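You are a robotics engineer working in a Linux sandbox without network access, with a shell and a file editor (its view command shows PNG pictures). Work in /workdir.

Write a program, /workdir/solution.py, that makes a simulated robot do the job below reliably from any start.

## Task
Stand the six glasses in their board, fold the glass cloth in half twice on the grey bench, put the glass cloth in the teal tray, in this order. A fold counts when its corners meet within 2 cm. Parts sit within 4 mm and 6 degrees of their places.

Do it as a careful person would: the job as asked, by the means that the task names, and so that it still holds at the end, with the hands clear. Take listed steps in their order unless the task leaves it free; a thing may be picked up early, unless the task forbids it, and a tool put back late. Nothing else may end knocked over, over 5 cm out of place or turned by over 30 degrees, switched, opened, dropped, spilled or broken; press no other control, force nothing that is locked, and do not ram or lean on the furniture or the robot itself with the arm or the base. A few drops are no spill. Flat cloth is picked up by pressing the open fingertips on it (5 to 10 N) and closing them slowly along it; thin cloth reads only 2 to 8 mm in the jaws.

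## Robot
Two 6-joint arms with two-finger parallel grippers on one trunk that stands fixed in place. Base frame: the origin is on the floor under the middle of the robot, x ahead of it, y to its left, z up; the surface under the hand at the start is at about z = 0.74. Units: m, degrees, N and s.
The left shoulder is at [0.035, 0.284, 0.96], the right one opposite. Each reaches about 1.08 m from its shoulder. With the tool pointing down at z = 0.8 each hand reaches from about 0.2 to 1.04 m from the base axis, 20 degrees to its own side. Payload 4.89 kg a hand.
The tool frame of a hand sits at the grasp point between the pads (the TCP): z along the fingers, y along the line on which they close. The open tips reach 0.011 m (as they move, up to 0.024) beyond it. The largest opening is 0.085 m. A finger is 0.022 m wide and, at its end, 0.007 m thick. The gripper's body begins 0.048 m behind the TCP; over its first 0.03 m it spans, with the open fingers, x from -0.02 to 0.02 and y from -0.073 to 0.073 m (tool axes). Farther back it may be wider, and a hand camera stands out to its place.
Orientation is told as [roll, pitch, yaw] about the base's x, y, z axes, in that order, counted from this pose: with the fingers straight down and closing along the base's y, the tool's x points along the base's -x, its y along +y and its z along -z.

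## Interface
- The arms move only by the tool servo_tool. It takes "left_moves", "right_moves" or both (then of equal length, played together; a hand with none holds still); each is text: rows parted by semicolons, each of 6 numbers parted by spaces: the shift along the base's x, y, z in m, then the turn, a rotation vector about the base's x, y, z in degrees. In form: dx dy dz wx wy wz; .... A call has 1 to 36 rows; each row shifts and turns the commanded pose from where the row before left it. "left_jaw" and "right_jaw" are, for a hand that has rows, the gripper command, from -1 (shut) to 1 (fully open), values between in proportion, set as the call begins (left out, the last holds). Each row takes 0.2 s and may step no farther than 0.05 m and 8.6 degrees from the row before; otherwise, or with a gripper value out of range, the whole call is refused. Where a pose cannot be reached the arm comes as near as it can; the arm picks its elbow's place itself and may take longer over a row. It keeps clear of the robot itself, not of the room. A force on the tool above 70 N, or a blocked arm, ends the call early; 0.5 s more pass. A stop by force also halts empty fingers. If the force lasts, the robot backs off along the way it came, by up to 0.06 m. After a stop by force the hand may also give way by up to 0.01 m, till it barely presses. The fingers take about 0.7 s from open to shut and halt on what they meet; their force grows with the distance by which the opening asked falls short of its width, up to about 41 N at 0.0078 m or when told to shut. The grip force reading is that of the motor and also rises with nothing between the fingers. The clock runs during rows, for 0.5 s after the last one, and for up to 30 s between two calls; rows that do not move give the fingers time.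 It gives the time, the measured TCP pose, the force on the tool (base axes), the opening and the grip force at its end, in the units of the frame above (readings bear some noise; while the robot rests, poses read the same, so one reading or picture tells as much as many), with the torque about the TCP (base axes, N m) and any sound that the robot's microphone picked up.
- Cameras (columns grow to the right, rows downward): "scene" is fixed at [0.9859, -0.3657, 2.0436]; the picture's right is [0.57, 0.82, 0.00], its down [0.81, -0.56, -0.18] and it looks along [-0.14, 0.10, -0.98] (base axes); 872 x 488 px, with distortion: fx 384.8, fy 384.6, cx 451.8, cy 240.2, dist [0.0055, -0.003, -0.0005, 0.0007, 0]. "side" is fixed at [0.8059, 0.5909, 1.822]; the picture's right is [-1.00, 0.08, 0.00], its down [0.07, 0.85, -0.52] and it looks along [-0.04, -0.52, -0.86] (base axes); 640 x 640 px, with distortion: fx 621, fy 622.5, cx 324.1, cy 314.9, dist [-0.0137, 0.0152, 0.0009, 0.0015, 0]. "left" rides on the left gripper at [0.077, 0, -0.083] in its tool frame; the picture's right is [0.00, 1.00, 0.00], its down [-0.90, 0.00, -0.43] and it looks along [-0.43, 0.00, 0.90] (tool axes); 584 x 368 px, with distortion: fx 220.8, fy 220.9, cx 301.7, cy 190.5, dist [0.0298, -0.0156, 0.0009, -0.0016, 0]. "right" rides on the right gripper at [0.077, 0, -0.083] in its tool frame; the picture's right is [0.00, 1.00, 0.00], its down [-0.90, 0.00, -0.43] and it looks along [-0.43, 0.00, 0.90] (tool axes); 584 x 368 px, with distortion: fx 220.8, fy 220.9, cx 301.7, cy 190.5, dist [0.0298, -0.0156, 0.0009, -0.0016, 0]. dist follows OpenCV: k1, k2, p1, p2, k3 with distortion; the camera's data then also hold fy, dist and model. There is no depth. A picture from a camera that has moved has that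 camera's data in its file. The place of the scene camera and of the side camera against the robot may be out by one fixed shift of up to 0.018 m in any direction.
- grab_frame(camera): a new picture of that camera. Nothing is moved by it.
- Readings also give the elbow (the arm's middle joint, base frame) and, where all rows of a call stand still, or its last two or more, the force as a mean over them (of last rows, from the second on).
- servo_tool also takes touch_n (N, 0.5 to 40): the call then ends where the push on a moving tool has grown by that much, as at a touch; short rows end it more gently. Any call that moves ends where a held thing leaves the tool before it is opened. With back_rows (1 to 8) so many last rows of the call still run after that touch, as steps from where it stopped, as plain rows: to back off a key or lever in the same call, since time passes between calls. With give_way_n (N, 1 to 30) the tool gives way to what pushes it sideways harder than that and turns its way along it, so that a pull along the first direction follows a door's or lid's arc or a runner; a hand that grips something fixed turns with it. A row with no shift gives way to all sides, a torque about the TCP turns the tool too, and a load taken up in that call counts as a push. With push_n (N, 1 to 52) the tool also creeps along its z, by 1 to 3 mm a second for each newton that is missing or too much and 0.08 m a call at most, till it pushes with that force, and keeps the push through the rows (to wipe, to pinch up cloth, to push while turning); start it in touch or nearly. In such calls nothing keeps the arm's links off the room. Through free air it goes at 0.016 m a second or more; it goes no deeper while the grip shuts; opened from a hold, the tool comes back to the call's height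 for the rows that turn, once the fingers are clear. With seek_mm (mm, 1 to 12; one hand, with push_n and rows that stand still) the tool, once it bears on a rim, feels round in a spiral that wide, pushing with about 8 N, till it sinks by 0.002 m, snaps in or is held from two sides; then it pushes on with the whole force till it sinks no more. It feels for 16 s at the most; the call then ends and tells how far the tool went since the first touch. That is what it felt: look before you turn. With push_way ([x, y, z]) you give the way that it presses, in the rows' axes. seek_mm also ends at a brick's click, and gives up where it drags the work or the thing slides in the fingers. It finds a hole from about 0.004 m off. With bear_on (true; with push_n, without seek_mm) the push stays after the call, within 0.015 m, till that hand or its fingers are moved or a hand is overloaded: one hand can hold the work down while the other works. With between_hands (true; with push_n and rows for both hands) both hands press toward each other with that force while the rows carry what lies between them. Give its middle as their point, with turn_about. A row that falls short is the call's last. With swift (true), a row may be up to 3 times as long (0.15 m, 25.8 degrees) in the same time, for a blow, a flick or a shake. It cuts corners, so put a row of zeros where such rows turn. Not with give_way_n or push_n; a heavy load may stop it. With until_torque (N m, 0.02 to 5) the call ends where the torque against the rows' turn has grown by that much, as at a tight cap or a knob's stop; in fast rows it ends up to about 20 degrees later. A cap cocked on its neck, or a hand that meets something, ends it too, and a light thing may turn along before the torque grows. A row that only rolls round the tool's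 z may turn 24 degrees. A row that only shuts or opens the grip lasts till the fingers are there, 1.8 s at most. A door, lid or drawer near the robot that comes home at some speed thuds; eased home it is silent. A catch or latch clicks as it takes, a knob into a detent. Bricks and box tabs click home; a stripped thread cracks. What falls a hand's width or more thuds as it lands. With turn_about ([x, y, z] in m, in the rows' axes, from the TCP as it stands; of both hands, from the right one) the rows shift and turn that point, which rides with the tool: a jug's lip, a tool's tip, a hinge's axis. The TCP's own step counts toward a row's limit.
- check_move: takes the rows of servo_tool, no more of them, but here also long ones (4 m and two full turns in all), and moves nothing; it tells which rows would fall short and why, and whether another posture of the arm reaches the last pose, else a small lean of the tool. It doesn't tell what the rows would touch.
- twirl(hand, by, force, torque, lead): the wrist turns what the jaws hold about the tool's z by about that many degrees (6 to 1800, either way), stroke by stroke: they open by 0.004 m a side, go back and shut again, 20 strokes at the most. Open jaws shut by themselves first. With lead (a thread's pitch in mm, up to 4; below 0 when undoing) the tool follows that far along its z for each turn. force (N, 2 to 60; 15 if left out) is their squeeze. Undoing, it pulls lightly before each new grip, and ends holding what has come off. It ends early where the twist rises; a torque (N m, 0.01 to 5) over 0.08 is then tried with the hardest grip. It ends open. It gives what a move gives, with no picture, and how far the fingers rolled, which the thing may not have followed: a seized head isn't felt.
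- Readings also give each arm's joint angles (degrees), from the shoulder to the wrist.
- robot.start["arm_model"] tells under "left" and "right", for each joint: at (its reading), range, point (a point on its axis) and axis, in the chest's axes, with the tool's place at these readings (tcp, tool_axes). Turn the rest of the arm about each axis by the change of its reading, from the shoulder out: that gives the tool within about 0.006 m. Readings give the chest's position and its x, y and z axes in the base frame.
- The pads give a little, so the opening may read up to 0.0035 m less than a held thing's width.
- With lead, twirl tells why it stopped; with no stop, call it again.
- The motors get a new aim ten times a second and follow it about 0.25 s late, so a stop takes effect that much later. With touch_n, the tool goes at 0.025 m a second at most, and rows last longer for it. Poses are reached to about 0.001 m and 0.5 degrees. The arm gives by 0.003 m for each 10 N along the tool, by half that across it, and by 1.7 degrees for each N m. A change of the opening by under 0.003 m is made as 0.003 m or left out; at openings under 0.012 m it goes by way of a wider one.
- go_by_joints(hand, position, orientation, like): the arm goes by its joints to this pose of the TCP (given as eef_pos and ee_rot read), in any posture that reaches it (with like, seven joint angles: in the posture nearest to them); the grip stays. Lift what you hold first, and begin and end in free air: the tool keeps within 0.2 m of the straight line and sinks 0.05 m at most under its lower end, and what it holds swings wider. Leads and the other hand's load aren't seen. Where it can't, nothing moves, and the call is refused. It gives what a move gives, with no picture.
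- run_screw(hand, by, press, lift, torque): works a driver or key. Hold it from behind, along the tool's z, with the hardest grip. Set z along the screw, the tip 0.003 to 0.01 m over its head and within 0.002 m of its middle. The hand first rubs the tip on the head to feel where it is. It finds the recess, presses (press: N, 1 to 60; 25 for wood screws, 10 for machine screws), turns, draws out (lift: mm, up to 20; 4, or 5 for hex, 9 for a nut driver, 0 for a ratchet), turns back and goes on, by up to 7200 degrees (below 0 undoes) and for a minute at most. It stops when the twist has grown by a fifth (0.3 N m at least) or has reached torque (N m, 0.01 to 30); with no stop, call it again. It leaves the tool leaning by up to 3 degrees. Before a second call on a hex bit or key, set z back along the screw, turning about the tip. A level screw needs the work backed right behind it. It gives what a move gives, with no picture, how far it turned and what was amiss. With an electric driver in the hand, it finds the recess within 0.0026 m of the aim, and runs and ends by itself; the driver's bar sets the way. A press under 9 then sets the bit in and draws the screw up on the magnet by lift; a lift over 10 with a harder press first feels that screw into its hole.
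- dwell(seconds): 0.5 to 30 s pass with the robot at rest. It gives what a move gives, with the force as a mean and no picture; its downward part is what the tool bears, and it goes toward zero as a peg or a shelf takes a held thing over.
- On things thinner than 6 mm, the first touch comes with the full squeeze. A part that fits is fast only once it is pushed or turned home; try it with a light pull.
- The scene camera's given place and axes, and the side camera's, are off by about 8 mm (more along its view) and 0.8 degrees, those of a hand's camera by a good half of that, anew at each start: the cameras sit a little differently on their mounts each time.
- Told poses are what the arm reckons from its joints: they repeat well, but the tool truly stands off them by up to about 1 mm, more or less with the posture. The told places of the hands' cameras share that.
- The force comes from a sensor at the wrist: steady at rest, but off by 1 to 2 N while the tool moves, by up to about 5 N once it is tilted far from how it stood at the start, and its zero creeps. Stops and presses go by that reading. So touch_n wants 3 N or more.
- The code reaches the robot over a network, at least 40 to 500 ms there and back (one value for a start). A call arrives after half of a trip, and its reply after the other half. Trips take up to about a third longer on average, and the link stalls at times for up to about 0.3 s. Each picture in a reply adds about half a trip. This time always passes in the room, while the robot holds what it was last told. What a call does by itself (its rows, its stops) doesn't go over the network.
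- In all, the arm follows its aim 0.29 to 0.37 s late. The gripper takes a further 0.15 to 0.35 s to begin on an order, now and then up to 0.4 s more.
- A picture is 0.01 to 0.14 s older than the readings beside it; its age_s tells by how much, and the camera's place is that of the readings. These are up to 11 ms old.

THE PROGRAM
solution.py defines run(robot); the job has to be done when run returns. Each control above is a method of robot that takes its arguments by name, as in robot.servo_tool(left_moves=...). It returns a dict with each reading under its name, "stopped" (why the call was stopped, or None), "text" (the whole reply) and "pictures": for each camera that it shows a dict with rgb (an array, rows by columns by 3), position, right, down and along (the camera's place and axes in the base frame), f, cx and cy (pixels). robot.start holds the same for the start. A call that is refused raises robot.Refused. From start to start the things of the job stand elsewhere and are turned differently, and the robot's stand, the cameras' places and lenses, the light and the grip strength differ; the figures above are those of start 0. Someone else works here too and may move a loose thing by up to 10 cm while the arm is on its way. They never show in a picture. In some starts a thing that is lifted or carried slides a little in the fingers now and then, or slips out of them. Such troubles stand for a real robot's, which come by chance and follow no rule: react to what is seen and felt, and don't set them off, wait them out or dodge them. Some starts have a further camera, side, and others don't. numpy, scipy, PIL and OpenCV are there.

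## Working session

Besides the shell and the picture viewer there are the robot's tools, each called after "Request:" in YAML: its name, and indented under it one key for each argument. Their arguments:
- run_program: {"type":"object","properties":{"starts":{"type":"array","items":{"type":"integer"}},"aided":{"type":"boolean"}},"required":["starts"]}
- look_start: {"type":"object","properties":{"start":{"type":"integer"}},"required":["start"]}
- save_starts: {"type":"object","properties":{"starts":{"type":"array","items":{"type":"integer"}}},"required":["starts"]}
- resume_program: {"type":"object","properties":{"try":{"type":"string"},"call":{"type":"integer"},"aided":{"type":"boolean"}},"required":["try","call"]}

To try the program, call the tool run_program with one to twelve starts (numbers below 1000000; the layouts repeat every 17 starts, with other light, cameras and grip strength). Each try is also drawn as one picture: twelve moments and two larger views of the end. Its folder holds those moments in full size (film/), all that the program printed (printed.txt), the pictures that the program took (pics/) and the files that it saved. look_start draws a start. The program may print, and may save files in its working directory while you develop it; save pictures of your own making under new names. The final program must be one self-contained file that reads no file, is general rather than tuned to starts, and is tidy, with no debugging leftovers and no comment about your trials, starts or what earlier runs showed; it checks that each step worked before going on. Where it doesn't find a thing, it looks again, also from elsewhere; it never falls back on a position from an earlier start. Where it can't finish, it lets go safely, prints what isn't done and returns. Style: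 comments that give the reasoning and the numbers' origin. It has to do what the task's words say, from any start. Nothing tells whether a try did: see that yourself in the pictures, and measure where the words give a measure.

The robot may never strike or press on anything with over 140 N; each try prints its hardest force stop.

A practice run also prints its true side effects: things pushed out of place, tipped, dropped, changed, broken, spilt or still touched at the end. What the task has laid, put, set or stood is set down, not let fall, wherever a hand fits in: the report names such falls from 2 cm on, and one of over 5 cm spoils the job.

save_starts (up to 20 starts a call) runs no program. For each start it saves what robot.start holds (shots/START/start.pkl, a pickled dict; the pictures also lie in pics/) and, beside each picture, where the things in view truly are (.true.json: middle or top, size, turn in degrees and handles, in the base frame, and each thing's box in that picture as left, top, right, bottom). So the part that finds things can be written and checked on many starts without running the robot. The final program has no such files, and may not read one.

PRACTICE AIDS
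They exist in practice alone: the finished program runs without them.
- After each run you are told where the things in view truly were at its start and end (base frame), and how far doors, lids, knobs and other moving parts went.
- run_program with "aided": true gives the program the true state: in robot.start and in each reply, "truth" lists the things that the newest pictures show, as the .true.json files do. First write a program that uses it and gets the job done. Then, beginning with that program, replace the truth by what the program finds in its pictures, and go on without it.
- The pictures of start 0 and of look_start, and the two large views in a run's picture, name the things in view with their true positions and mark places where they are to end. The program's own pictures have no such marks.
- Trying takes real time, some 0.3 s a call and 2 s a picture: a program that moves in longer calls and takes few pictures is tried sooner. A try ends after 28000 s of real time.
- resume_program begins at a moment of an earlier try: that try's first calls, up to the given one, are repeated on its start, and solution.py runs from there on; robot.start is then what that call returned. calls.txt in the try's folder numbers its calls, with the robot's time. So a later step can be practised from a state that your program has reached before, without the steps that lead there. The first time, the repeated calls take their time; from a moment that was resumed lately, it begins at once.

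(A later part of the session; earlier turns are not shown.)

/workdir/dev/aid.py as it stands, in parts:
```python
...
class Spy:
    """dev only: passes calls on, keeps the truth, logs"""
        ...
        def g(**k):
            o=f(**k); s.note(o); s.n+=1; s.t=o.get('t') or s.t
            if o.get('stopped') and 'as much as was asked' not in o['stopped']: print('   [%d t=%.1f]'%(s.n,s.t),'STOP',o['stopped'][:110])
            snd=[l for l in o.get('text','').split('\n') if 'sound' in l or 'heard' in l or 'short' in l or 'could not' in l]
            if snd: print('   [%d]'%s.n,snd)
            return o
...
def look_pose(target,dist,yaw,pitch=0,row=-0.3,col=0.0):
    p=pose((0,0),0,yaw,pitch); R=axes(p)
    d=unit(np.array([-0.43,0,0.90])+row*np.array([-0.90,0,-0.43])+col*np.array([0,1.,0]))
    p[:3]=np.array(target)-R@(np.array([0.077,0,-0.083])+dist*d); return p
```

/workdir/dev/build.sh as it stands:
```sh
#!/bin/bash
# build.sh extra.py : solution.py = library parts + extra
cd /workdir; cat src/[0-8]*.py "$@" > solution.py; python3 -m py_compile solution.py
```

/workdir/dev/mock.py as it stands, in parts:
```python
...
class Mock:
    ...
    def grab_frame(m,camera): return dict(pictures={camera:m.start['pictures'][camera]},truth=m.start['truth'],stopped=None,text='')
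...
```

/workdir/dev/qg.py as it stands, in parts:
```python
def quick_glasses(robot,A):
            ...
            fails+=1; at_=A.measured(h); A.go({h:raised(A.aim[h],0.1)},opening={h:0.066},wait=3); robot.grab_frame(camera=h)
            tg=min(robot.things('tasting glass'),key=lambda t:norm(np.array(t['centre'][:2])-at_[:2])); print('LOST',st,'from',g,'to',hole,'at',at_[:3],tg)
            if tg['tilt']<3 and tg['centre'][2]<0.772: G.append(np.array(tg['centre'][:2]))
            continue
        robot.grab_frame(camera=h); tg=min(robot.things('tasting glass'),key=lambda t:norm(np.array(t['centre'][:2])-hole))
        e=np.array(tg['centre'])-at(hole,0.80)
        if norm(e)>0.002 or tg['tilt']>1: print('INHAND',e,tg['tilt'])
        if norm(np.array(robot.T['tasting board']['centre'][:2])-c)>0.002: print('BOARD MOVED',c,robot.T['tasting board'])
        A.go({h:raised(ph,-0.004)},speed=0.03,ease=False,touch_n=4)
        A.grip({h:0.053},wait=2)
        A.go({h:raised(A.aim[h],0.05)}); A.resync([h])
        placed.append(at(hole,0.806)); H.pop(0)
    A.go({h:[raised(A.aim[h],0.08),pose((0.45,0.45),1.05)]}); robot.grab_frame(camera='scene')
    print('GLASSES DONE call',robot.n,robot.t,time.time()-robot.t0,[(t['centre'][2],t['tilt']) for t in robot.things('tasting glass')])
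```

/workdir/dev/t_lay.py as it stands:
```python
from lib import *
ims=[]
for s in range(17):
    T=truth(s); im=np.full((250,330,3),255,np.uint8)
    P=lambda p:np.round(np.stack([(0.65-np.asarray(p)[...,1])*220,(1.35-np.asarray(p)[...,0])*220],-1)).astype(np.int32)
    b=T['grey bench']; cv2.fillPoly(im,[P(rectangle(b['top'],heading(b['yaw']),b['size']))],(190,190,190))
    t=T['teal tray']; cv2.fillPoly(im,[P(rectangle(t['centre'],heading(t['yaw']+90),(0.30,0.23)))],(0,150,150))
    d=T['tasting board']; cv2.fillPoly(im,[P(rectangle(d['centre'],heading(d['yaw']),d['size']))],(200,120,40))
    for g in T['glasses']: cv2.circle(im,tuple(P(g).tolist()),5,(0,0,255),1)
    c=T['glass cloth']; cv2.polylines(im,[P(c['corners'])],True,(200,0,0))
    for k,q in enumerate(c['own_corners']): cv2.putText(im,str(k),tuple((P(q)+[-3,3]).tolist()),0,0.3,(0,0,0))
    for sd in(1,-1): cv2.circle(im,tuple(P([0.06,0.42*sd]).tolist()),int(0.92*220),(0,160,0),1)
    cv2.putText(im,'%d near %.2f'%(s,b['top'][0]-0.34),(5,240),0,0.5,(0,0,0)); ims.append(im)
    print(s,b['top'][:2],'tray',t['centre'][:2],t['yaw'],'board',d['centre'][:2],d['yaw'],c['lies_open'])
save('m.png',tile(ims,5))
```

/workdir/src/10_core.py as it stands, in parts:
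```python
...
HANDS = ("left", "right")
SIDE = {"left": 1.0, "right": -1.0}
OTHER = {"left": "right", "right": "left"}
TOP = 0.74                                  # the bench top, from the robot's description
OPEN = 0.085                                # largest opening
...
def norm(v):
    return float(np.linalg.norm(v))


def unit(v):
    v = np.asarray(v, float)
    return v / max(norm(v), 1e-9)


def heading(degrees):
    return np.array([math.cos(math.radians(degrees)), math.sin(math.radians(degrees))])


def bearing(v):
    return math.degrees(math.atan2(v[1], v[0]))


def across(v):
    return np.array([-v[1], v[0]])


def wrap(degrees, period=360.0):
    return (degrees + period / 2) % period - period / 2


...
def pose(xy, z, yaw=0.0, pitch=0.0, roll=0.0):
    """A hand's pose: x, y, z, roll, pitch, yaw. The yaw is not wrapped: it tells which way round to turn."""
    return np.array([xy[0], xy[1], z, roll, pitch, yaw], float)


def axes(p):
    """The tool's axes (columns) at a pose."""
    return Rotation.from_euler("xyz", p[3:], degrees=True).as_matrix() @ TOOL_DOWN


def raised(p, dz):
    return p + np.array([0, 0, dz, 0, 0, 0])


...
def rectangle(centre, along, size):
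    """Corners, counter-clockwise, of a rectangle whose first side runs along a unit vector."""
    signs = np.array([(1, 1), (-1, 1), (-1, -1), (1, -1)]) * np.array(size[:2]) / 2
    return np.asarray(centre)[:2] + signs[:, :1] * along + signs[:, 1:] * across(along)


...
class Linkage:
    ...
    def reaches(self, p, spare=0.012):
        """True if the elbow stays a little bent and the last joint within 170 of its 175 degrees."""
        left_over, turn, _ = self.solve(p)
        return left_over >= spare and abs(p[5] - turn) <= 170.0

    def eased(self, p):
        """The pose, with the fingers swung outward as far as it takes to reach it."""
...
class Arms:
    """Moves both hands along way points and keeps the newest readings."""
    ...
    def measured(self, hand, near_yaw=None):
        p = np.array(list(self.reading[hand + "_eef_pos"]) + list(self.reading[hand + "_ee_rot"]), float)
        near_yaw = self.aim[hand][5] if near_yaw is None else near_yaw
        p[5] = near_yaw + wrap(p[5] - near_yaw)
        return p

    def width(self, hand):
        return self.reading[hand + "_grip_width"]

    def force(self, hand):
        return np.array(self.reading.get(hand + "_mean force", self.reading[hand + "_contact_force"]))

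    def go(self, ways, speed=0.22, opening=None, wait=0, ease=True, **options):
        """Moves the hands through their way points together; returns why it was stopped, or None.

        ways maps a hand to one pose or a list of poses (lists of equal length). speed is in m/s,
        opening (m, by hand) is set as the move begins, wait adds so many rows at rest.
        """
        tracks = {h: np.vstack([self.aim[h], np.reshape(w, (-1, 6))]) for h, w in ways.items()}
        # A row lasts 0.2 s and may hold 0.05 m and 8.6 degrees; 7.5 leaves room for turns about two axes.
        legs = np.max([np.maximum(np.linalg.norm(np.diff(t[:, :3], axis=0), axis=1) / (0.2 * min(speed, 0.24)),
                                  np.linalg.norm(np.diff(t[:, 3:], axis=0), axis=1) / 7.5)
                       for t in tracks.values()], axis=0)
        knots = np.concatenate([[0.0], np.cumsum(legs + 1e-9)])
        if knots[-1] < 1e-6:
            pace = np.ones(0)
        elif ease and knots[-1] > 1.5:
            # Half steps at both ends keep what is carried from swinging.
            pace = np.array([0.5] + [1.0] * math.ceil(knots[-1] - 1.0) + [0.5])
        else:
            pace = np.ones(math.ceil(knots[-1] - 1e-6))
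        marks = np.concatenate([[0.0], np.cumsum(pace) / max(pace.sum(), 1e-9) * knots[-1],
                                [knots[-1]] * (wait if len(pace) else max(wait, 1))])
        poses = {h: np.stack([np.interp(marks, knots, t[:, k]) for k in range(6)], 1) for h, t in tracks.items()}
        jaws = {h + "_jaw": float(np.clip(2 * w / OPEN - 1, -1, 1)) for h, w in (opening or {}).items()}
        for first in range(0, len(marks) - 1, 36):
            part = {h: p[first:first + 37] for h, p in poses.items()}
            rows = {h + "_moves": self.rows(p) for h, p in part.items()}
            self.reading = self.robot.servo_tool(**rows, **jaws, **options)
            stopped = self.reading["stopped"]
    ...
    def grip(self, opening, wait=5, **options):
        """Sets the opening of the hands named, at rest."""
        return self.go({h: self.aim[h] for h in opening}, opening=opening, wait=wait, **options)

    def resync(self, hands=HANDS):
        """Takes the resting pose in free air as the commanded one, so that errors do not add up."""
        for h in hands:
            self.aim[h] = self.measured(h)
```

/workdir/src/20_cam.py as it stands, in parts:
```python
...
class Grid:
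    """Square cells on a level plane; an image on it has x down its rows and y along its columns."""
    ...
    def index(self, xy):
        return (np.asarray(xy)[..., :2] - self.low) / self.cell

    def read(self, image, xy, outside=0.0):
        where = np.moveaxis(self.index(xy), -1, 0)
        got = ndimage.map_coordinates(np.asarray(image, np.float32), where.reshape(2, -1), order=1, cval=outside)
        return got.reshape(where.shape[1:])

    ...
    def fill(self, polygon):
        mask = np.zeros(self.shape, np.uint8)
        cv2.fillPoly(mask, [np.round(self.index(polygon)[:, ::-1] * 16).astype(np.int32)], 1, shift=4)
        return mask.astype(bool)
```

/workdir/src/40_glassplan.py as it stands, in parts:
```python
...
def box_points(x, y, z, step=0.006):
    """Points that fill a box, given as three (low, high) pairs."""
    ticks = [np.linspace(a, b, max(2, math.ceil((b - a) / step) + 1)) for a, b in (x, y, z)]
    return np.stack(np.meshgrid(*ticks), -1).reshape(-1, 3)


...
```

View /workdir/pics/m.png

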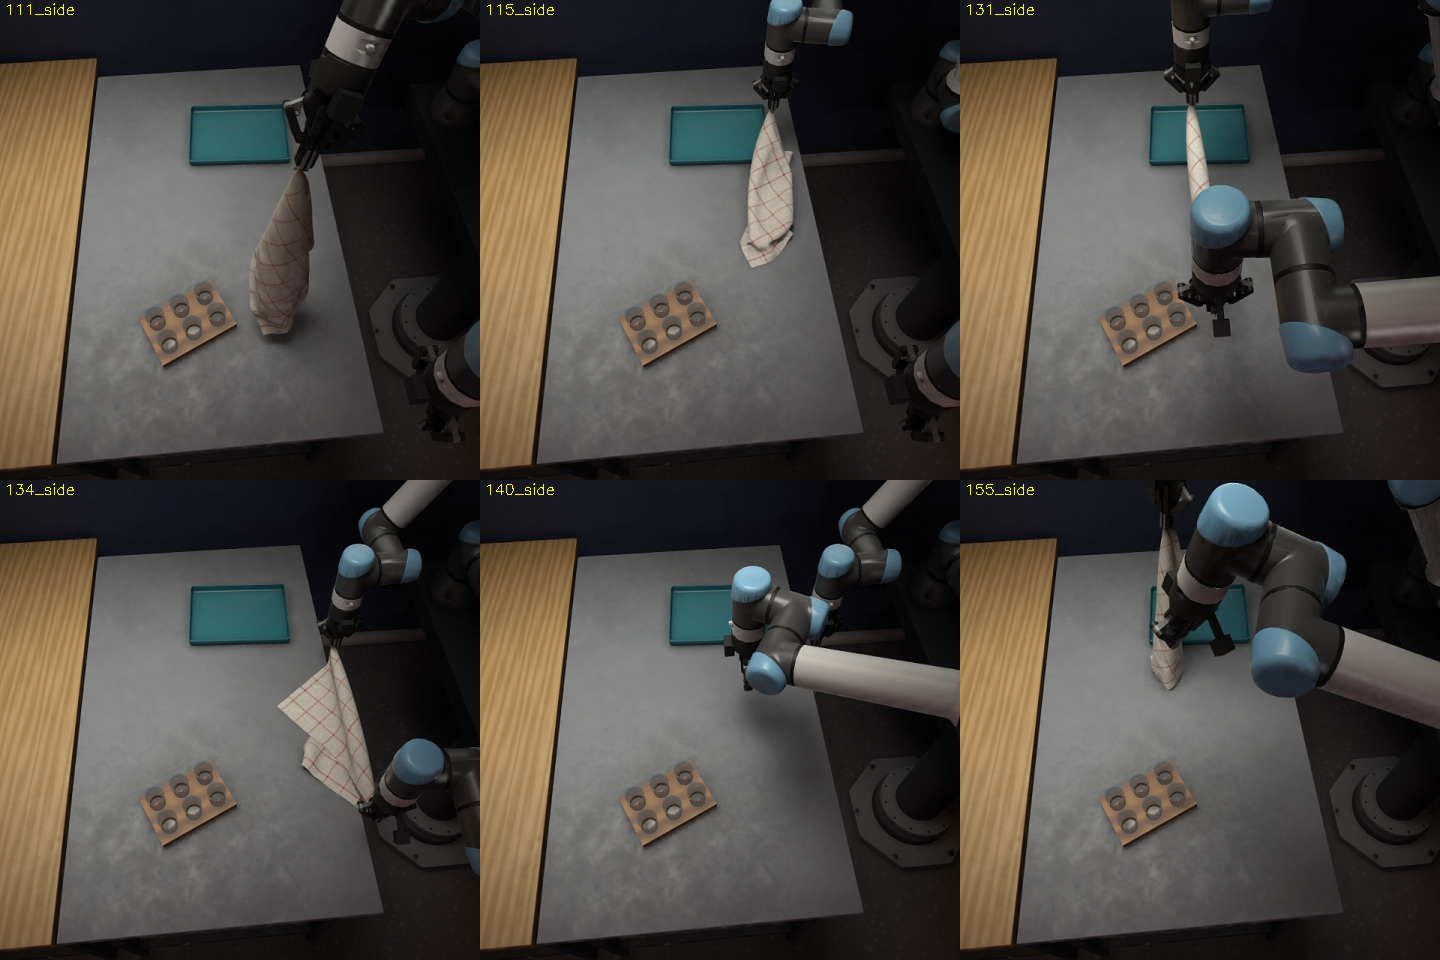

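```bash
cd /workdir/dev && sed -i "s/t=T\['teal tray'\]; cv2.fillPoly(im,\[P(rectangle(t\['centre'\]/t=T['linen tray']; t['centre']=t['top']; cv2.fillPoly(im,[P(rectangle(t['centre']/" t_lay.py && python3 t_lay.py && echo OK
```

```text
0 [0.83, -0.15] tray [0.722, -0.43] -93.0 board [0.894, 0.167] -154.0 0.26
1 [0.78, -0.15] tray [0.743, -0.47] -89.0 board [0.835, 0.023] -95.0 0.24
2 [0.78, 0.05] tray [0.714, -0.316] -113.0 board [0.833, 0.342] 157.0 0.24
3 [0.88, -0.05] tray [0.853, -0.368] -69.0 board [0.916, 0.388] 165.0 0.27
4 [0.88, -0.05] tray [0.81, -0.441] -73.0 board [0.838, 0.305] -98.0 0.27
5 [0.83, -0.1] tray [0.813, -0.443] -93.0 board [0.835, 0.333] -116.0 0.24
6 [0.78, -0.1] tray [0.651, -0.414] -103.0 board [0.811, 0.241] 75.0 0.26
7 [0.78, 0.0] tray [0.757, -0.401] -101.0 board [0.876, 0.242] 19.0 0.25
8 [0.93, -0.05] tray [0.819, -0.345] -91.0 board [1.088, 0.204] 81.0 0.26
9 [0.83, -0.15] tray [0.798, -0.503] -67.0 board [0.954, 0.17] -10.0 0.26
10 [0.78, -0.15] tray [0.643, -0.548] -81.0 board [0.842, 0.12] -93.0 0.26
11 [0.88, 0.0] tray [0.749, -0.398] -99.0 board [0.918, 0.196] 166.0 0.24
12 [0.78, -0.15] tray [0.743, -0.516] -69.0 board [0.809, 0.263] -27.0 0.27
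13 [0.78, 0.0] tray [0.773, -0.403] -102.0 board [0.737, 0.31] -180.0 0.26
14 [0.83, -0.05] tray [0.805, -0.475] -93.0 board [0.876, 0.12] -65.0 0.25
15 [0.93, 0.05] tray [0.838, -0.274] -97.0 board [1.043, 0.325] -11.0 0.27
16 [0.88, -0.15] tray [0.724, -0.484] -90.0 board [0.9, 0.047] 78.0 0.25
OK
```

View /workdir/pics/m.png

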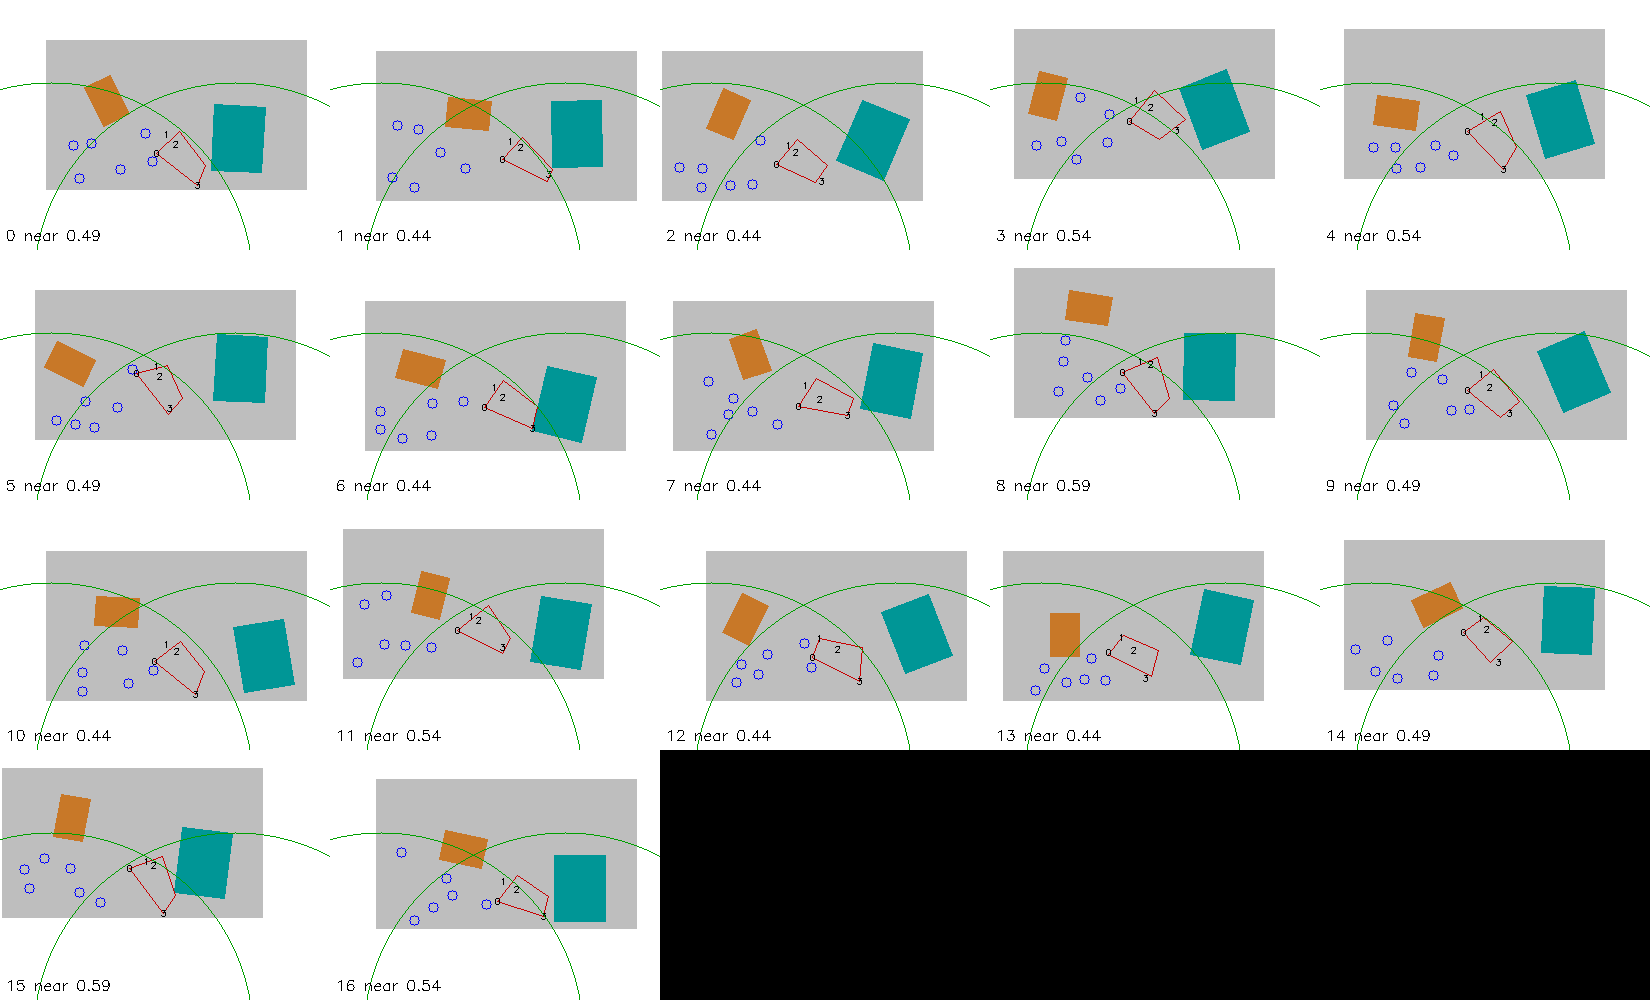

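```bash
cd /workdir && python3 - <<'E'
import re
s=open('src/10_core.py').read()
s=s.replace('''def go(self, ways, speed=0.22, opening=None, wait=0, ease=True, **options):''','''def go(self, ways, speed=0.22, opening=None, wait=0, ramp=1, **options):''')
s=s.replace('''opening (m, by hand) is set as the move begins, wait adds so many rows at rest.
''','''opening (m, by hand) is set as the move begins, wait adds so many rows at rest, and the speed
        builds up and dies down over ramp rows, which keeps what is carried from swinging.
''')
old=s[s.index("        if knots[-1] < 1e-6:"):s.index("        marks = np.concatenate")]
new='''        pace = np.ones(0)
        while pace.sum() < knots[-1] - 1e-6:
            row = np.arange(1, len(pace) + 2)
            pace = np.minimum(1.0, np.minimum(row, row[::-1]) / (ramp + 1))
'''
s=s.replace(old,new)
open('src/10_core.py','w').write(s)
for f in ('dev/qg.py','dev/x_glass.py'):
    t=open(f).read().replace('ease=False','ramp=0'); open(f,'w').write(t)
E
cat > dev/cl.py <<'E'

def tip(w): return float(np.interp(w,[0,0.02,0.043,0.066,0.085],[0.0240,0.0236,0.0217,0.017,0.011]))
def corners(robot,cam='side',tag=''):
    robot.grab_frame(camera=cam); c=robot.T['glass cloth']; C=np.array(c['own_corners'])
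    print(tag,'[%d] t=%.0f real=%.0f'%(robot.n,robot.t,time.time()-robot.t0),C.tolist(),'open',c['lies_open'],'top',c['top_z'],{k:v for k,v in c.items() if k not in('name','centre','corners','own_corners','lies_open','top_z','box')} or '',flush=True); return C
def near_yaw(y,ref=0,period=180): return ref+wrap(y-ref,period)
def arm_yaw(A,h,xy,direction):
    return near_yaw(bearing(direction),bearing(np.array(xy[:2])-A.linkage[h].base[:2])+8*SIDE[h],360)
def pinch_pose(A,h,xy,yaw,w,z=TOP):
    for pt in (0,-5,5,-10,10,-15,15,-20,20,-25,25,-30,30):
        p=pose(xy,z+0.005+0.011*abs(math.sin(math.radians(pt))),yaw,pt); p[:3]-=tip(w)*axes(p)[:,2]
        if A.linkage[h].reaches(p) and A.linkage[h].reaches(raised(p,0.05)): break
    return p
def pinch(A,spots,w=0.035,push=6,z=TOP):
    """spots: hand->(xy,yaw)"""
    P={h:pinch_pose(A,h,s[0],s[1],w,z) for h,s in spots.items()}
    A.go({h:[A.linkage[h].eased(pose(A.aim[h],max(A.aim[h][2],0.84),A.aim[h][5])),raised(p,0.07),raised(p,0.02),p] for h,p in P.items()},opening={h:w for h in P})
    A.go(P,wait=2,push_n=push)
    A.grip({h:0 for h in P},wait=1,push_n=push); print('  shut',[(h,'%.4f %.1f %.4f'%(A.measured(h)[2],A.force(h)[2],A.width(h))) for h in P],A.reading['t'])
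class Room:
    def __init__(s,T):
        s.g=g=Grid([0.2,-0.9],[1.35,0.8],0.005)
        b=T['grey bench']; bench=g.fill(rectangle(b['top'],heading(b['yaw']),b['size'])); s.edge=b['top'][0]-0.34
        t=T['linen tray']; tray=g.fill(rectangle(t['top'],heading(t['yaw']+90),(0.30,0.23)))
        d=T['tasting board']; board=g.fill(rectangle(d['centre'],heading(d['yaw']),d['size']))
        sd=lambda f:(ndimage.distance_transform_edt(f)-ndimage.distance_transform_edt(~f))*g.cell
        s.bench,s.tray,s.board=sd(bench),sd(~tray),sd(~board)
        s.free=np.minimum(np.minimum(s.bench,s.tray),s.board-0.02); s.loose=np.minimum(np.minimum(s.bench,s.tray)+0.05,s.board-0.02)
    def plan(s,bearings,flat,loose,hands,prefer=0):
        X=np.stack(np.meshgrid(np.arange(0.48,1.0,0.01),np.arange(-0.35,0.45,0.01)),-1).reshape(-1,2); best=[]
        for b in bearings:
            u=heading(b); F=np.array([u,across(u)])
            m1=s.g.read(s.free,X[:,None]+flat@F,-1).min(1); m2=s.g.read(s.loose,X[:,None]+loose@F,-1).min(1); m=np.minimum(m1,m2)
            c=sum(np.maximum(0,np.linalg.norm(X+np.array(st)@F-[0.06,0.42*SIDE[h]],axis=1)-lim) for h,st,lim in hands)
            sc=np.minimum(m,0.03)+0.1*np.minimum(m,0.08)-c-0.0001*abs(wrap(b-prefer))-0.005*abs(X[:,1]); k=sc.argmax(); best.append((sc[k],X[k],u,m1[k],m2[k],c[k]))
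        r=max(best,key=lambda b:b[0]); print('  plan',r[1],round(bearing(r[2])),'margins %.3f %.3f reach %.3f'%r[3:]); return r[1],r[2]
def patch(s0,s1,t0,t1): return box_points((s0,s1),(t0,t1),(0,0),0.03)[::2,:2]
def lay_way(A,offs,yaws,O,u,L,h_end,slide,z=TOP):
    ph=np.linspace(0,math.acos(h_end/L),12)
    pts=[(-slide,L+0.02)]+[((L+slide)*math.sin(f)-slide+0.01*(1-f/ph[-1]),L*math.cos(f)) for f in ph]
    return {h:[A.linkage[h].eased(pose(O+offs[h]*across(u)+d*u,z+hh+0.024,yaws[h])) for d,hh in pts] for h in offs}
def stretch(A,lim,f=1.2):
    u=unit(A.aim['left'][:3]-A.aim['right'][:3]); u6=np.r_[u,0,0,0]; A.go({h:A.aim[h] for h in HANDS},wait=3); f0=(A.force('right')-A.force('left'))@u/2; log=[]
    d=norm(A.aim['left'][:3]-A.aim['right'][:3])
    while d<lim:
        A.go({'left':A.aim['left']+0.006*u6,'right':A.aim['right']-0.006*u6},wait=2,ramp=0)
        t=(A.force('right')-A.force('left'))@u/2-f0; d=norm(A.aim['left'][:3]-A.aim['right'][:3]); log.append('%.3f:%.1f'%(d,t))
        if t>f: break
    print('  stretch',log); return d
def handlook(robot,A,h,target,yaw,dist=0.25):
    A.go({h:A.linkage[h].eased(look_pose(target,dist,yaw))},opening={h:OPEN}); robot.grab_frame(camera=h)
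def up_to(A,W,z,speed=0.2):
    A.go({h:[raised(A.aim[h],0.08),A.linkage[h].eased(pose((A.aim[h]+w[0])/2,z,(A.aim[h][5]+w[0][5])/2)),w[0]] for h,w in W.items()},speed=speed,ramp=5,wait=2)
def let_go(A,hands,u,w=0.03):
    A.grip({h:w for h in hands},wait=2)
    A.go({h:[A.aim[h]+np.r_[0.025*u,0.008,0,0,0],A.aim[h]+np.r_[0.04*u,0.09,0,0,0]] for h in hands},speed=0.12)
def to_flaps(robot,A,room):
    C=corners(robot,'scene','heap'); m=np.array(robot.T['glass cloth']['centre'])
    u=unit((m-C[3])[:2]); y=near_yaw(bearing(u))
    pinch(A,{'right':(C[3,:2]+0.02*u,y)})
    O,u=room.plan(range(-130,-60,10),patch(-0.03,0.12,-0.07,0.07),patch(-0.16,0.30,-0.08,0.08),[('left',(0,0),0.8),('right',(-0.12,0),0.88),('right',(0.45,0),0.85)],-90)
    W=lay_way(A,{'right':0},{'right':90},O,u,0.50,0.2,0.12); up_to(A,W,1.25); corners(robot,tag='hang')
    A.go({h:w[1:] for h,w in W.items()},speed=0.15,ramp=3); C=corners(robot,tag='tail')
    u=unit(A.aim['right'][:2]-C[1,:2]); y=near_yaw(bearing(u),-50)
    handlook(robot,A,'left',C[1],y); pinch(A,{'left':(C[1,:2]+0.02*u,y)})
    O,u=room.plan(range(150,215,10),patch(-0.02,0.08,-0.12,0.12),np.vstack([patch(-0.07,0.1,-0.14,0.14),patch(0.2,0.27,-0.25,0.25)]),[(h,(s,-SIDE[h]*t),l) for h in HANDS for s,t,l in((-0.06,0.24,0.9),(0,-0.09,0.9))],180)
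    n=-across(u); yw={'left':bearing(-n),'right':bearing(n)}
    W=lay_way(A,{h:-SIDE[h]*0.24 for h in HANDS},yw,O,u,0.235,0.01,0.06); up_to(A,W,1.03); corners(robot,tag='diag')
    A.go({h:w[1:] for h,w in W.items()},speed=0.13,ramp=3); C=corners(robot,tag='flaps'); robot.grab_frame(camera='scene'); return u
def to_flat(robot,A,room,u,keep,k,width,depth):
    free=OTHER[keep]
    let_go(A,[free],unit(A.aim[free][:2]-A.aim[keep][:2])); C=corners(robot,tag='freed')
    y=near_yaw(bearing(u),0); handlook(robot,A,free,C[k],y)
    b=unit(unit(C[1,:2]-C[k,:2])+unit(C[3,:2]-C[k,:2])); pinch(A,{free:(C[k,:2]+0.02*b,near_yaw(bearing(b),-45*SIDE[free]))})
    O,u=room.plan(range(135,230,5),patch(0,depth-0.06,-width/2+0.03,width/2-0.03),patch(-0.05,depth,-width/2,width/2),[(h,(-0.05,-SIDE[h]*width/2),0.92) for h in HANDS],180)
    n=-across(u); yw={'left':bearing(-n)+45,'right':bearing(n)-45}
    W=lay_way(A,{h:-SIDE[h]*(width/2-0.035) for h in HANDS},yw,O,u,depth-0.015,0.005,0.05); up_to(A,W,TOP+depth)
    d=stretch(A,width+0.01); corners(robot,tag='edge')
    W=lay_way(A,{h:-SIDE[h]*(d/2-0.004) for h in HANDS},yw,O,u,depth-0.015,0.005,0.05)
    A.go({h:w[1:] for h,w in W.items()},speed=0.13,ramp=3); C=corners(robot,tag='laid')
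    let_go(A,HANDS,u); A.go({h:pose((0.45,0.33*SIDE[h]),1.0,-40*SIDE[h]) for h in HANDS}); corners(robot,tag='flat')
    robot.grab_frame(camera='left'); robot.grab_frame(camera='right'); robot.grab_frame(camera='scene')
E
cat > dev/x.py <<'E'

def run(robot):
    robot=Spy(robot); A=Arms(robot); robot.grab_frame(camera='scene'); room=Room(robot.T)
    u=to_flaps(robot,A,room); to_flat(robot,A,room,u,'right',0,0.42,0.30)
E
dev/build.sh dev/aid.py dev/cl.py dev/x.py && for s in 0 1 16 8; do python3 dev/mock.py $s | cut -c1-100 | grep plan; echo; done
```

```text
  plan [0.63 0.03] -80 margins 0.071 0.070 reach 0.000
  plan [ 0.73 -0.09] 180 margins 0.072 0.018 reach 0.000
  plan [ 0.75 -0.12] 180 margins 0.005 0.001 reach 0.000

  plan [0.58 0.  ] -90 margins 0.075 0.080 reach 0.000
  plan [0.67 0.15] 180 margins 0.060 0.007 reach 0.000
  plan [0.71 0.2 ] 175 margins 0.020 0.003 reach 0.000

  plan [0.66 0.  ] -90 margins 0.055 0.055 reach 0.000
  plan [0.74 0.  ] 180 margins 0.035 -0.020 reach 0.000
  plan [0.78 0.26] 180 margins 0.005 -0.017 reach 0.000

  plan [0.69 0.07] -90 margins 0.035 0.040 reach 0.000
  plan [0.8 0. ] 180 margins 0.105 -0.010 reach 0.000
  plan [0.89 0.01] 180 margins 0.055 0.050 reach 0.000
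```

Request:
resume_program:
  try: "runs/004_start0"
  call: 79
  aided: true

```text
start 0: the program ran to its end; ended at 212 s after 46 calls; force stops 1, the hardest at 70 N; side effects: none; picture: runs/009_start0/film.png
truly, at the start (base frame, m): tasting board middle [0.894, 0.167, 0.75], turned -154.0 degrees; tasting glass middle [0.617, -0.039, 0.77], turned -131.0 degrees; tasting glass middle [0.7, 0.235, 0.77], turned 172.0 degrees; tasting glass middle [0.541, 0.29, 0.77], turned -137.0 degrees; tasting glass middle [0.581, 0.105, 0.77], turned -35.0 degrees; tasting glass middle [0.691, 0.316, 0.77], turned -8.0 degrees; tasting glass middle [0.746, -0.007, 0.77], turned -59.0 degrees; glass cloth middle [0.657, -0.157, 0.761], its own corners [[0.655, -0.058, 0.755], [0.741, -0.105, 0.742], [0.697, -0.145, 0.794], [0.507, -0.246, 0.744]], 26% lying open; grey bench top [0.83, -0.15, 0.74], turned -90.0 degrees; linen tray top [0.722, -0.43, 0.744], turned -93.0 degrees; teal tray middle [0.722, -0.43, 0.752], turned -93.0 degrees
truly, at the end (base frame, m): tasting board middle [0.894, 0.167, 0.75], turned -154.0 degrees; tasting glass middle [0.851, 0.11, 0.776], turned -131.0 degrees; tasting glass middle [0.966, 0.164, 0.776], turned 170.0 degrees; tasting glass middle [0.823, 0.167, 0.776], turned -137.0 degrees; tasting glass middle [0.88, 0.194, 0.776], turned -35.0 degrees; tasting glass middle [0.909, 0.137, 0.776], turned -8.0 degrees; tasting glass middle [0.937, 0.223, 0.776], turned -59.0 degrees; glass cloth middle [0.638, -0.309, 0.757], its own corners [[0.588, -0.436, 0.746], [0.592, -0.171, 0.761], [0.71, -0.3, 0.782], [0.469, -0.369, 0.745]], 32% lying open; grey bench top [0.83, -0.15, 0.74], turned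 -90.0 degrees; linen tray top [0.722, -0.43, 0.744], turned -93.0 degrees; teal tray middle [0.722, -0.43, 0.752], turned -93.0 degrees
heap [2] t=0 real=3 [[0.655, -0.058, 0.755], [0.741, -0.105, 0.742], [0.697, -0.145, 0.794], [0.507, -0.246, 0.744]] open 0.26 top 0.8 
  shut [('right', '0.7659 4.8 0.0028')] 140.4
  plan [0.63 0.03] -80 margins 0.071 0.070 reach 0.000
hang [7] t=147 real=59 [[0.573, 0.124, 0.859], [0.702, 0.17, 0.77], [0.521, 0.151, 0.993], [0.611, 0.143, 1.27]] open 0.15 top 1.27 
tail [9] t=153 real=77 [[0.671, -0.23, 0.741], [0.749, -0.05, 0.748], [0.708, -0.42, 0.745], [0.707, -0.42, 0.952]] open 0.38 top 0.952 
  shut [('left', '0.7696 11.4 0.0028')] 161.3
  plan [ 0.73 -0.09] 180 margins 0.072 0.018 reach 0.000
diag [16] t=166 real=112 [[0.752, 0.004, 0.767], [0.789, 0.168, 1.0], [0.824, -0.187, 0.763], [0.79, -0.338, 1.007]] open 0.2 top 1.007 
flaps [18] t=171 real=125 [[0.647, 0.004, 0.741], [0.494, 0.168, 0.756], [0.687, -0.197, 0.741], [0.495, -0.339, 0.762]] open 0.52 top 0.787 
freed [22] t=175 real=139 [[0.364, -0.46, 0.431], [0.505, -0.432, 0.303], [0.538, -0.263, 0.565], [0.495, -0.339, 0.762]] open 0.16 top 0.762 
   [23 t=178.1] STOP stopped in row 11 (left hand): the force on the tool passed its limit at 70 N (the readings are from after the
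   [25] ['left hand out of reach, approached as far as the arm can: row 8 (row 8: the arm would meet the other arm; short by 0.029 m and 7.0 degrees)']
  shut [('left', '0.8355 0.5 0.0000')] 183.3
  plan [ 0.75 -0.12] 180 margins 0.005 0.001 reach 0.000
  stretch ['0.362:0.1', '0.374:0.0', '0.386:0.1', '0.398:0.4', '0.410:0.4', '0.422:0.3', '0.434:0.5']
edge [37] t=200 real=201 [[0.596, -0.436, 0.746], [0.592, -0.17, 0.761], [0.809, -0.323, 0.777], [0.794, -0.343, 1.057]] open 0.31 top 1.057 
laid [39] t=206 real=219 [[0.587, -0.436, 0.746], [0.593, -0.17, 0.76], [0.71, -0.301, 0.782], [0.459, -0.339, 0.758]] open 0.32 top 0.787 
flat [43] t=212 real=233 [[0.588, -0.436, 0.746], [0.592, -0.171, 0.761], [0.71, -0.3, 0.782], [0.469, -0.369, 0.745]] open 0.32 top 0.787
```

```bash
cd /workdir && python3 - <<'E'
import glob,cv2,numpy as np
f=sorted(glob.glob('runs/009_start0/pics/1*side.png'))[-8:-3]+sorted(glob.glob('runs/009_start0/pics/1*left.png'))[:1]
print(f)
ims=[cv2.resize(cv2.imread(x)[60:500,150:590] if 'side' in x else cv2.imread(x)[:,108:476],(440,440)) for x in f]
cv2.imwrite('pics/m.png',np.vstack([np.hstack(ims[:3]),np.hstack(ims[3:])]))
E
```

```text
['runs/009_start0/pics/108_side.png', 'runs/009_start0/pics/111_side.png', 'runs/009_start0/pics/119_side.png', 'runs/009_start0/pics/122_side.png', 'runs/009_start0/pics/126_side.png', 'runs/009_start0/pics/113_left.png']
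```

View /workdir/pics/m.png

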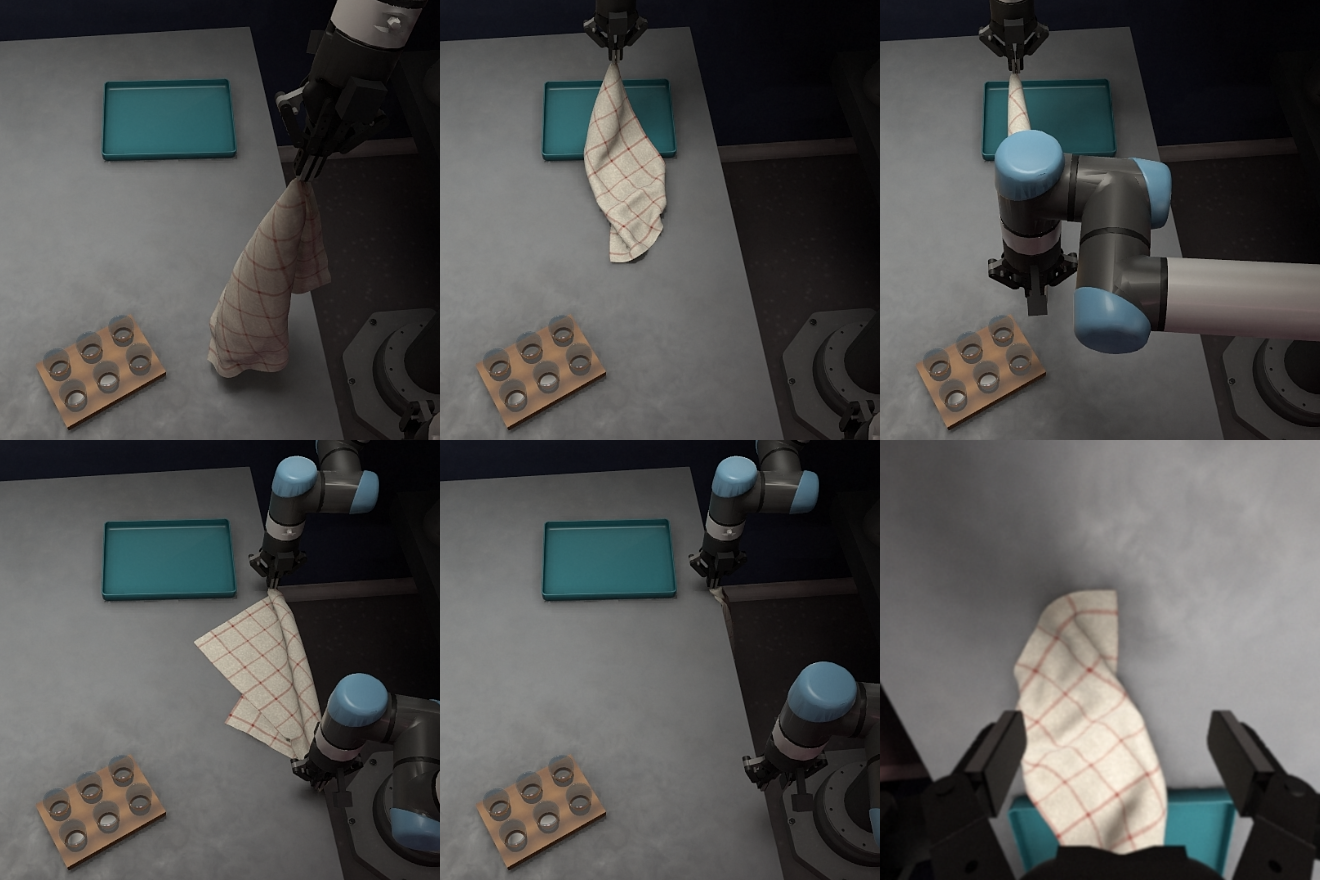

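```bash
cd /workdir && python3 - <<'E'
s=open('dev/cl.py').read()
s=s.replace("np.minimum(np.minimum(s.bench,s.tray)+0.05,s.board-0.02)","np.minimum(np.minimum(s.bench,s.tray+0.12),s.board-0.02)")
s=s.replace("np.vstack([patch(-0.07,0.1,-0.14,0.14),patch(0.2,0.27,-0.25,0.25)])","np.vstack([patch(-0.06,0.1,-0.13,0.13),patch(0.2,0.28,-0.25,0.25)])")
s=s.replace("A.go({h:w[1:] for h,w in W.items()},speed=0.13,ramp=3); C=corners(robot,tag='flaps'); robot.grab_frame(camera='scene'); return u","A.go({h:w[1:] for h,w in W.items()},speed=0.13,ramp=3); C=corners(robot,tag='flaps'); return u")
s=s.replace("C=corners(robot,tag='freed')","C=corners(robot,tag='freed'); assert C[:,2].min()>0.735")
s=s.replace("W=lay_way(A,{h:-SIDE[h]*0.24 for h in HANDS},yw,O,u,0.235,0.01,0.06)","W=lay_way(A,{h:-SIDE[h]*0.23 for h in HANDS},yw,O,u,0.24,0.02,0.04)")
s=s.replace("y=near_yaw(bearing(u),0); handlook(robot,A,free,C[k],y)","y=near_yaw(bearing(u),0); handlook(robot,A,free,C[k],y); A.resync([free])")
s=s.replace("patch(0,depth-0.06,-width/2+0.03,width/2-0.03),patch(-0.05,depth,-width/2,width/2)","patch(0,depth-0.02,-width/2,width/2),patch(-0.05,depth,-width/2,width/2)")
open('dev/cl.py','w').write(s)
E
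cat > dev/x.py <<'E'

def run(robot):
    robot=Spy(robot); A=Arms(robot); robot.grab_frame(camera='scene'); room=Room(robot.T)
    u=to_flaps(robot,A,room); to_flat(robot,A,room,u,'left',2,0.42,0.30)
E
dev/build.sh dev/aid.py dev/cl.py dev/x.py && for s in 0 1 16 8; do python3 dev/mock.py $s | cut -c1-100 | grep plan; echo; done
```

```text
  plan [ 0.63 -0.04] -90 margins 0.075 0.065 reach 0.000
  plan [ 0.76 -0.06] 180 margins 0.031 -0.010 reach 0.003
  plan [ 0.77 -0.11] 180 margins -0.020 -0.025 reach 0.000

  plan [0.59 0.  ] -90 margins 0.080 0.070 reach 0.000
  plan [ 0.7  -0.03] 180 margins 0.020 -0.020 reach 0.000
  plan [0.72 0.22] 180 margins 0.005 -0.025 reach 0.000

  plan [0.67 0.  ] -90 margins 0.055 0.045 reach 0.000
  plan [ 0.78 -0.01] 180 margins -0.004 -0.041 reach 0.000
  plan [0.83 0.22] 170 margins -0.035 -0.043 reach 0.000

  plan [0.73 0.03] -90 margins 0.075 0.065 reach 0.000
  plan [0.8 0. ] 180 margins 0.105 -0.070 reach 0.000
  plan [0.91 0.01] 180 margins 0.025 0.025 reach 0.008
```

Request:
resume_program:
  try: "runs/004_start0"
  call: 79
  aided: true

```text
start 0: the program ran to its end; ended at 213 s after 45 calls; force stops 0; side effects: none; picture: runs/010_start0/film.png
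truly, at the start (base frame, m): tasting board middle [0.894, 0.167, 0.75], turned -154.0 degrees; tasting glass middle [0.617, -0.039, 0.77], turned -131.0 degrees; tasting glass middle [0.7, 0.235, 0.77], turned 172.0 degrees; tasting glass middle [0.541, 0.29, 0.77], turned -137.0 degrees; tasting glass middle [0.581, 0.105, 0.77], turned -35.0 degrees; tasting glass middle [0.691, 0.316, 0.77], turned -8.0 degrees; tasting glass middle [0.746, -0.007, 0.77], turned -59.0 degrees; glass cloth middle [0.657, -0.157, 0.761], its own corners [[0.655, -0.058, 0.755], [0.741, -0.105, 0.742], [0.697, -0.145, 0.794], [0.507, -0.246, 0.744]], 26% lying open; grey bench top [0.83, -0.15, 0.74], turned -90.0 degrees; linen tray top [0.722, -0.43, 0.744], turned -93.0 degrees; teal tray middle [0.722, -0.43, 0.752], turned -93.0 degrees
truly, at the end (base frame, m): tasting board middle [0.894, 0.167, 0.75], turned -154.0 degrees; tasting glass middle [0.851, 0.11, 0.776], turned -131.0 degrees; tasting glass middle [0.966, 0.164, 0.776], turned 170.0 degrees; tasting glass middle [0.823, 0.167, 0.776], turned -137.0 degrees; tasting glass middle [0.88, 0.194, 0.776], turned -35.0 degrees; tasting glass middle [0.909, 0.137, 0.776], turned -8.0 degrees; tasting glass middle [0.937, 0.223, 0.776], turned -59.0 degrees; glass cloth middle [0.704, 0.042, 0.754], its own corners [[0.72, 0.11, 0.741], [0.465, 0.091, 0.741], [0.794, -0.103, 0.741], [0.85, -0.114, 0.747]], 45% lying open; grey bench top [0.83, -0.15, 0.74], turned -90.0 degrees; linen tray top [0.722, -0.43, 0.744], turned -93.0 degrees; teal tray middle [0.722, -0.43, 0.752], turned -93.0 degrees
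heap [2] t=0 real=3 [[0.655, -0.058, 0.755], [0.741, -0.105, 0.742], [0.697, -0.145, 0.794], [0.507, -0.246, 0.744]] open 0.26 top 0.8 
  shut [('right', '0.7659 5.3 0.0031')] 140.4
  plan [ 0.63 -0.04] -90 margins 0.075 0.065 reach 0.000
hang [7] t=146 real=56 [[0.567, 0.073, 0.863], [0.707, 0.114, 0.772], [0.669, 0.079, 0.995], [0.631, 0.078, 1.269]] open 0.13 top 1.269 
tail [9] t=152 real=83 [[0.577, -0.244, 0.742], [0.683, -0.117, 0.747], [0.682, -0.472, 0.745], [0.629, -0.493, 0.949]] open 0.27 top 0.949 
  shut [('left', '0.7657 6.5 0.0015')] 161.5
  plan [ 0.76 -0.06] 180 margins 0.031 -0.010 reach 0.003
diag [16] t=166 real=127 [[0.784, 0.039, 0.758], [0.799, 0.184, 1.01], [0.82, -0.153, 0.763], [0.799, -0.295, 1.01]] open 0.17 top 1.01 
flaps [18] t=171 real=143 [[0.605, 0.065, 0.741], [0.52, 0.185, 0.77], [0.713, -0.155, 0.741], [0.52, -0.295, 0.769]] open 0.52 top 0.779 
freed [21] t=175 real=155 [[0.605, 0.065, 0.741], [0.52, 0.185, 0.77], [0.713, -0.155, 0.741], [0.473, -0.307, 0.765]] open 0.54 top 0.776 
  shut [('right', '0.7655 6.6 0.0015')] 184.1
  plan [ 0.77 -0.11] 180 margins -0.020 -0.025 reach 0.000
   [33 t=197.9] STOP stopped in row 3 (right hand): the held thing left the tool; the commanded pose is now the measured one
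  stretch ['0.362:0.1', '0.374:0.1', '0.386:0.3', '0.398:0.3', '0.411:0.3', '0.423:0.0', '0.435:0.1']
edge [36] t=201 real=240 [[0.778, 0.155, 0.777], [0.81, 0.117, 1.054], [0.899, -0.059, 0.745], [0.843, -0.121, 0.741]] open 0.18 top 1.054 
laid [38] t=206 real=263 [[0.72, 0.11, 0.741], [0.474, 0.114, 0.757], [0.794, -0.102, 0.741], [0.85, -0.113, 0.748]] open 0.44 top 0.797 
flat [42] t=212 real=271 [[0.72, 0.11, 0.741], [0.465, 0.091, 0.741], [0.794, -0.103, 0.741], [0.85, -0.114, 0.747]] open 0.45 top 0.796
```

```bash
cd /workdir && cat > dev/show.py <<'E'
"""dev: show.py run first cols [size]: montage of a run's pictures from number first on (side cropped)"""
import glob,cv2,numpy as np,sys,os
run=glob.glob('/workdir/runs/'+sys.argv[1]+'*')[0]; sel=sys.argv[2]; cols=int(sys.argv[3]); S=int(sys.argv[4]) if len(sys.argv)>4 else 400
f=sorted(glob.glob(run+'/pics/*.png'),key=lambda x:int(os.path.basename(x).split('_')[0])); n=lambda x:int(os.path.basename(x).split('_')[0])
f=[x for x in f if (n(x)>=int(sel[:-1]) if sel.endswith('-') else str(n(x)) in sel.split(','))]
ims=[]
for x in f:
    i=cv2.imread(x)
    i=i[110:510,190:590] if 'side' in x else i[:,108:476] if 'scene' not in x else i[20:370,330:680]
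    i=cv2.resize(i,(S,S),interpolation=cv2.INTER_CUBIC); cv2.putText(i,os.path.basename(x)[:-4],(3,14),0,0.5,(0,255,255)); ims.append(i)
ims+=[ims[0]*0]*(-len(ims)%cols)
cv2.imwrite('/workdir/pics/m.png',np.vstack([np.hstack(ims[k:k+cols]) for k in range(0,len(ims),cols)])); print([os.path.basename(x) for x in f])
E
python3 dev/show.py 010 104- 4 340
```

```text
['108_side.png', '111_side.png', '113_left.png', '119_side.png', '122_side.png', '125_side.png', '127_right.png', '142_side.png', '145_side.png', '149_side.png', '150_left.png', '151_right.png', '152_scene.png']
```

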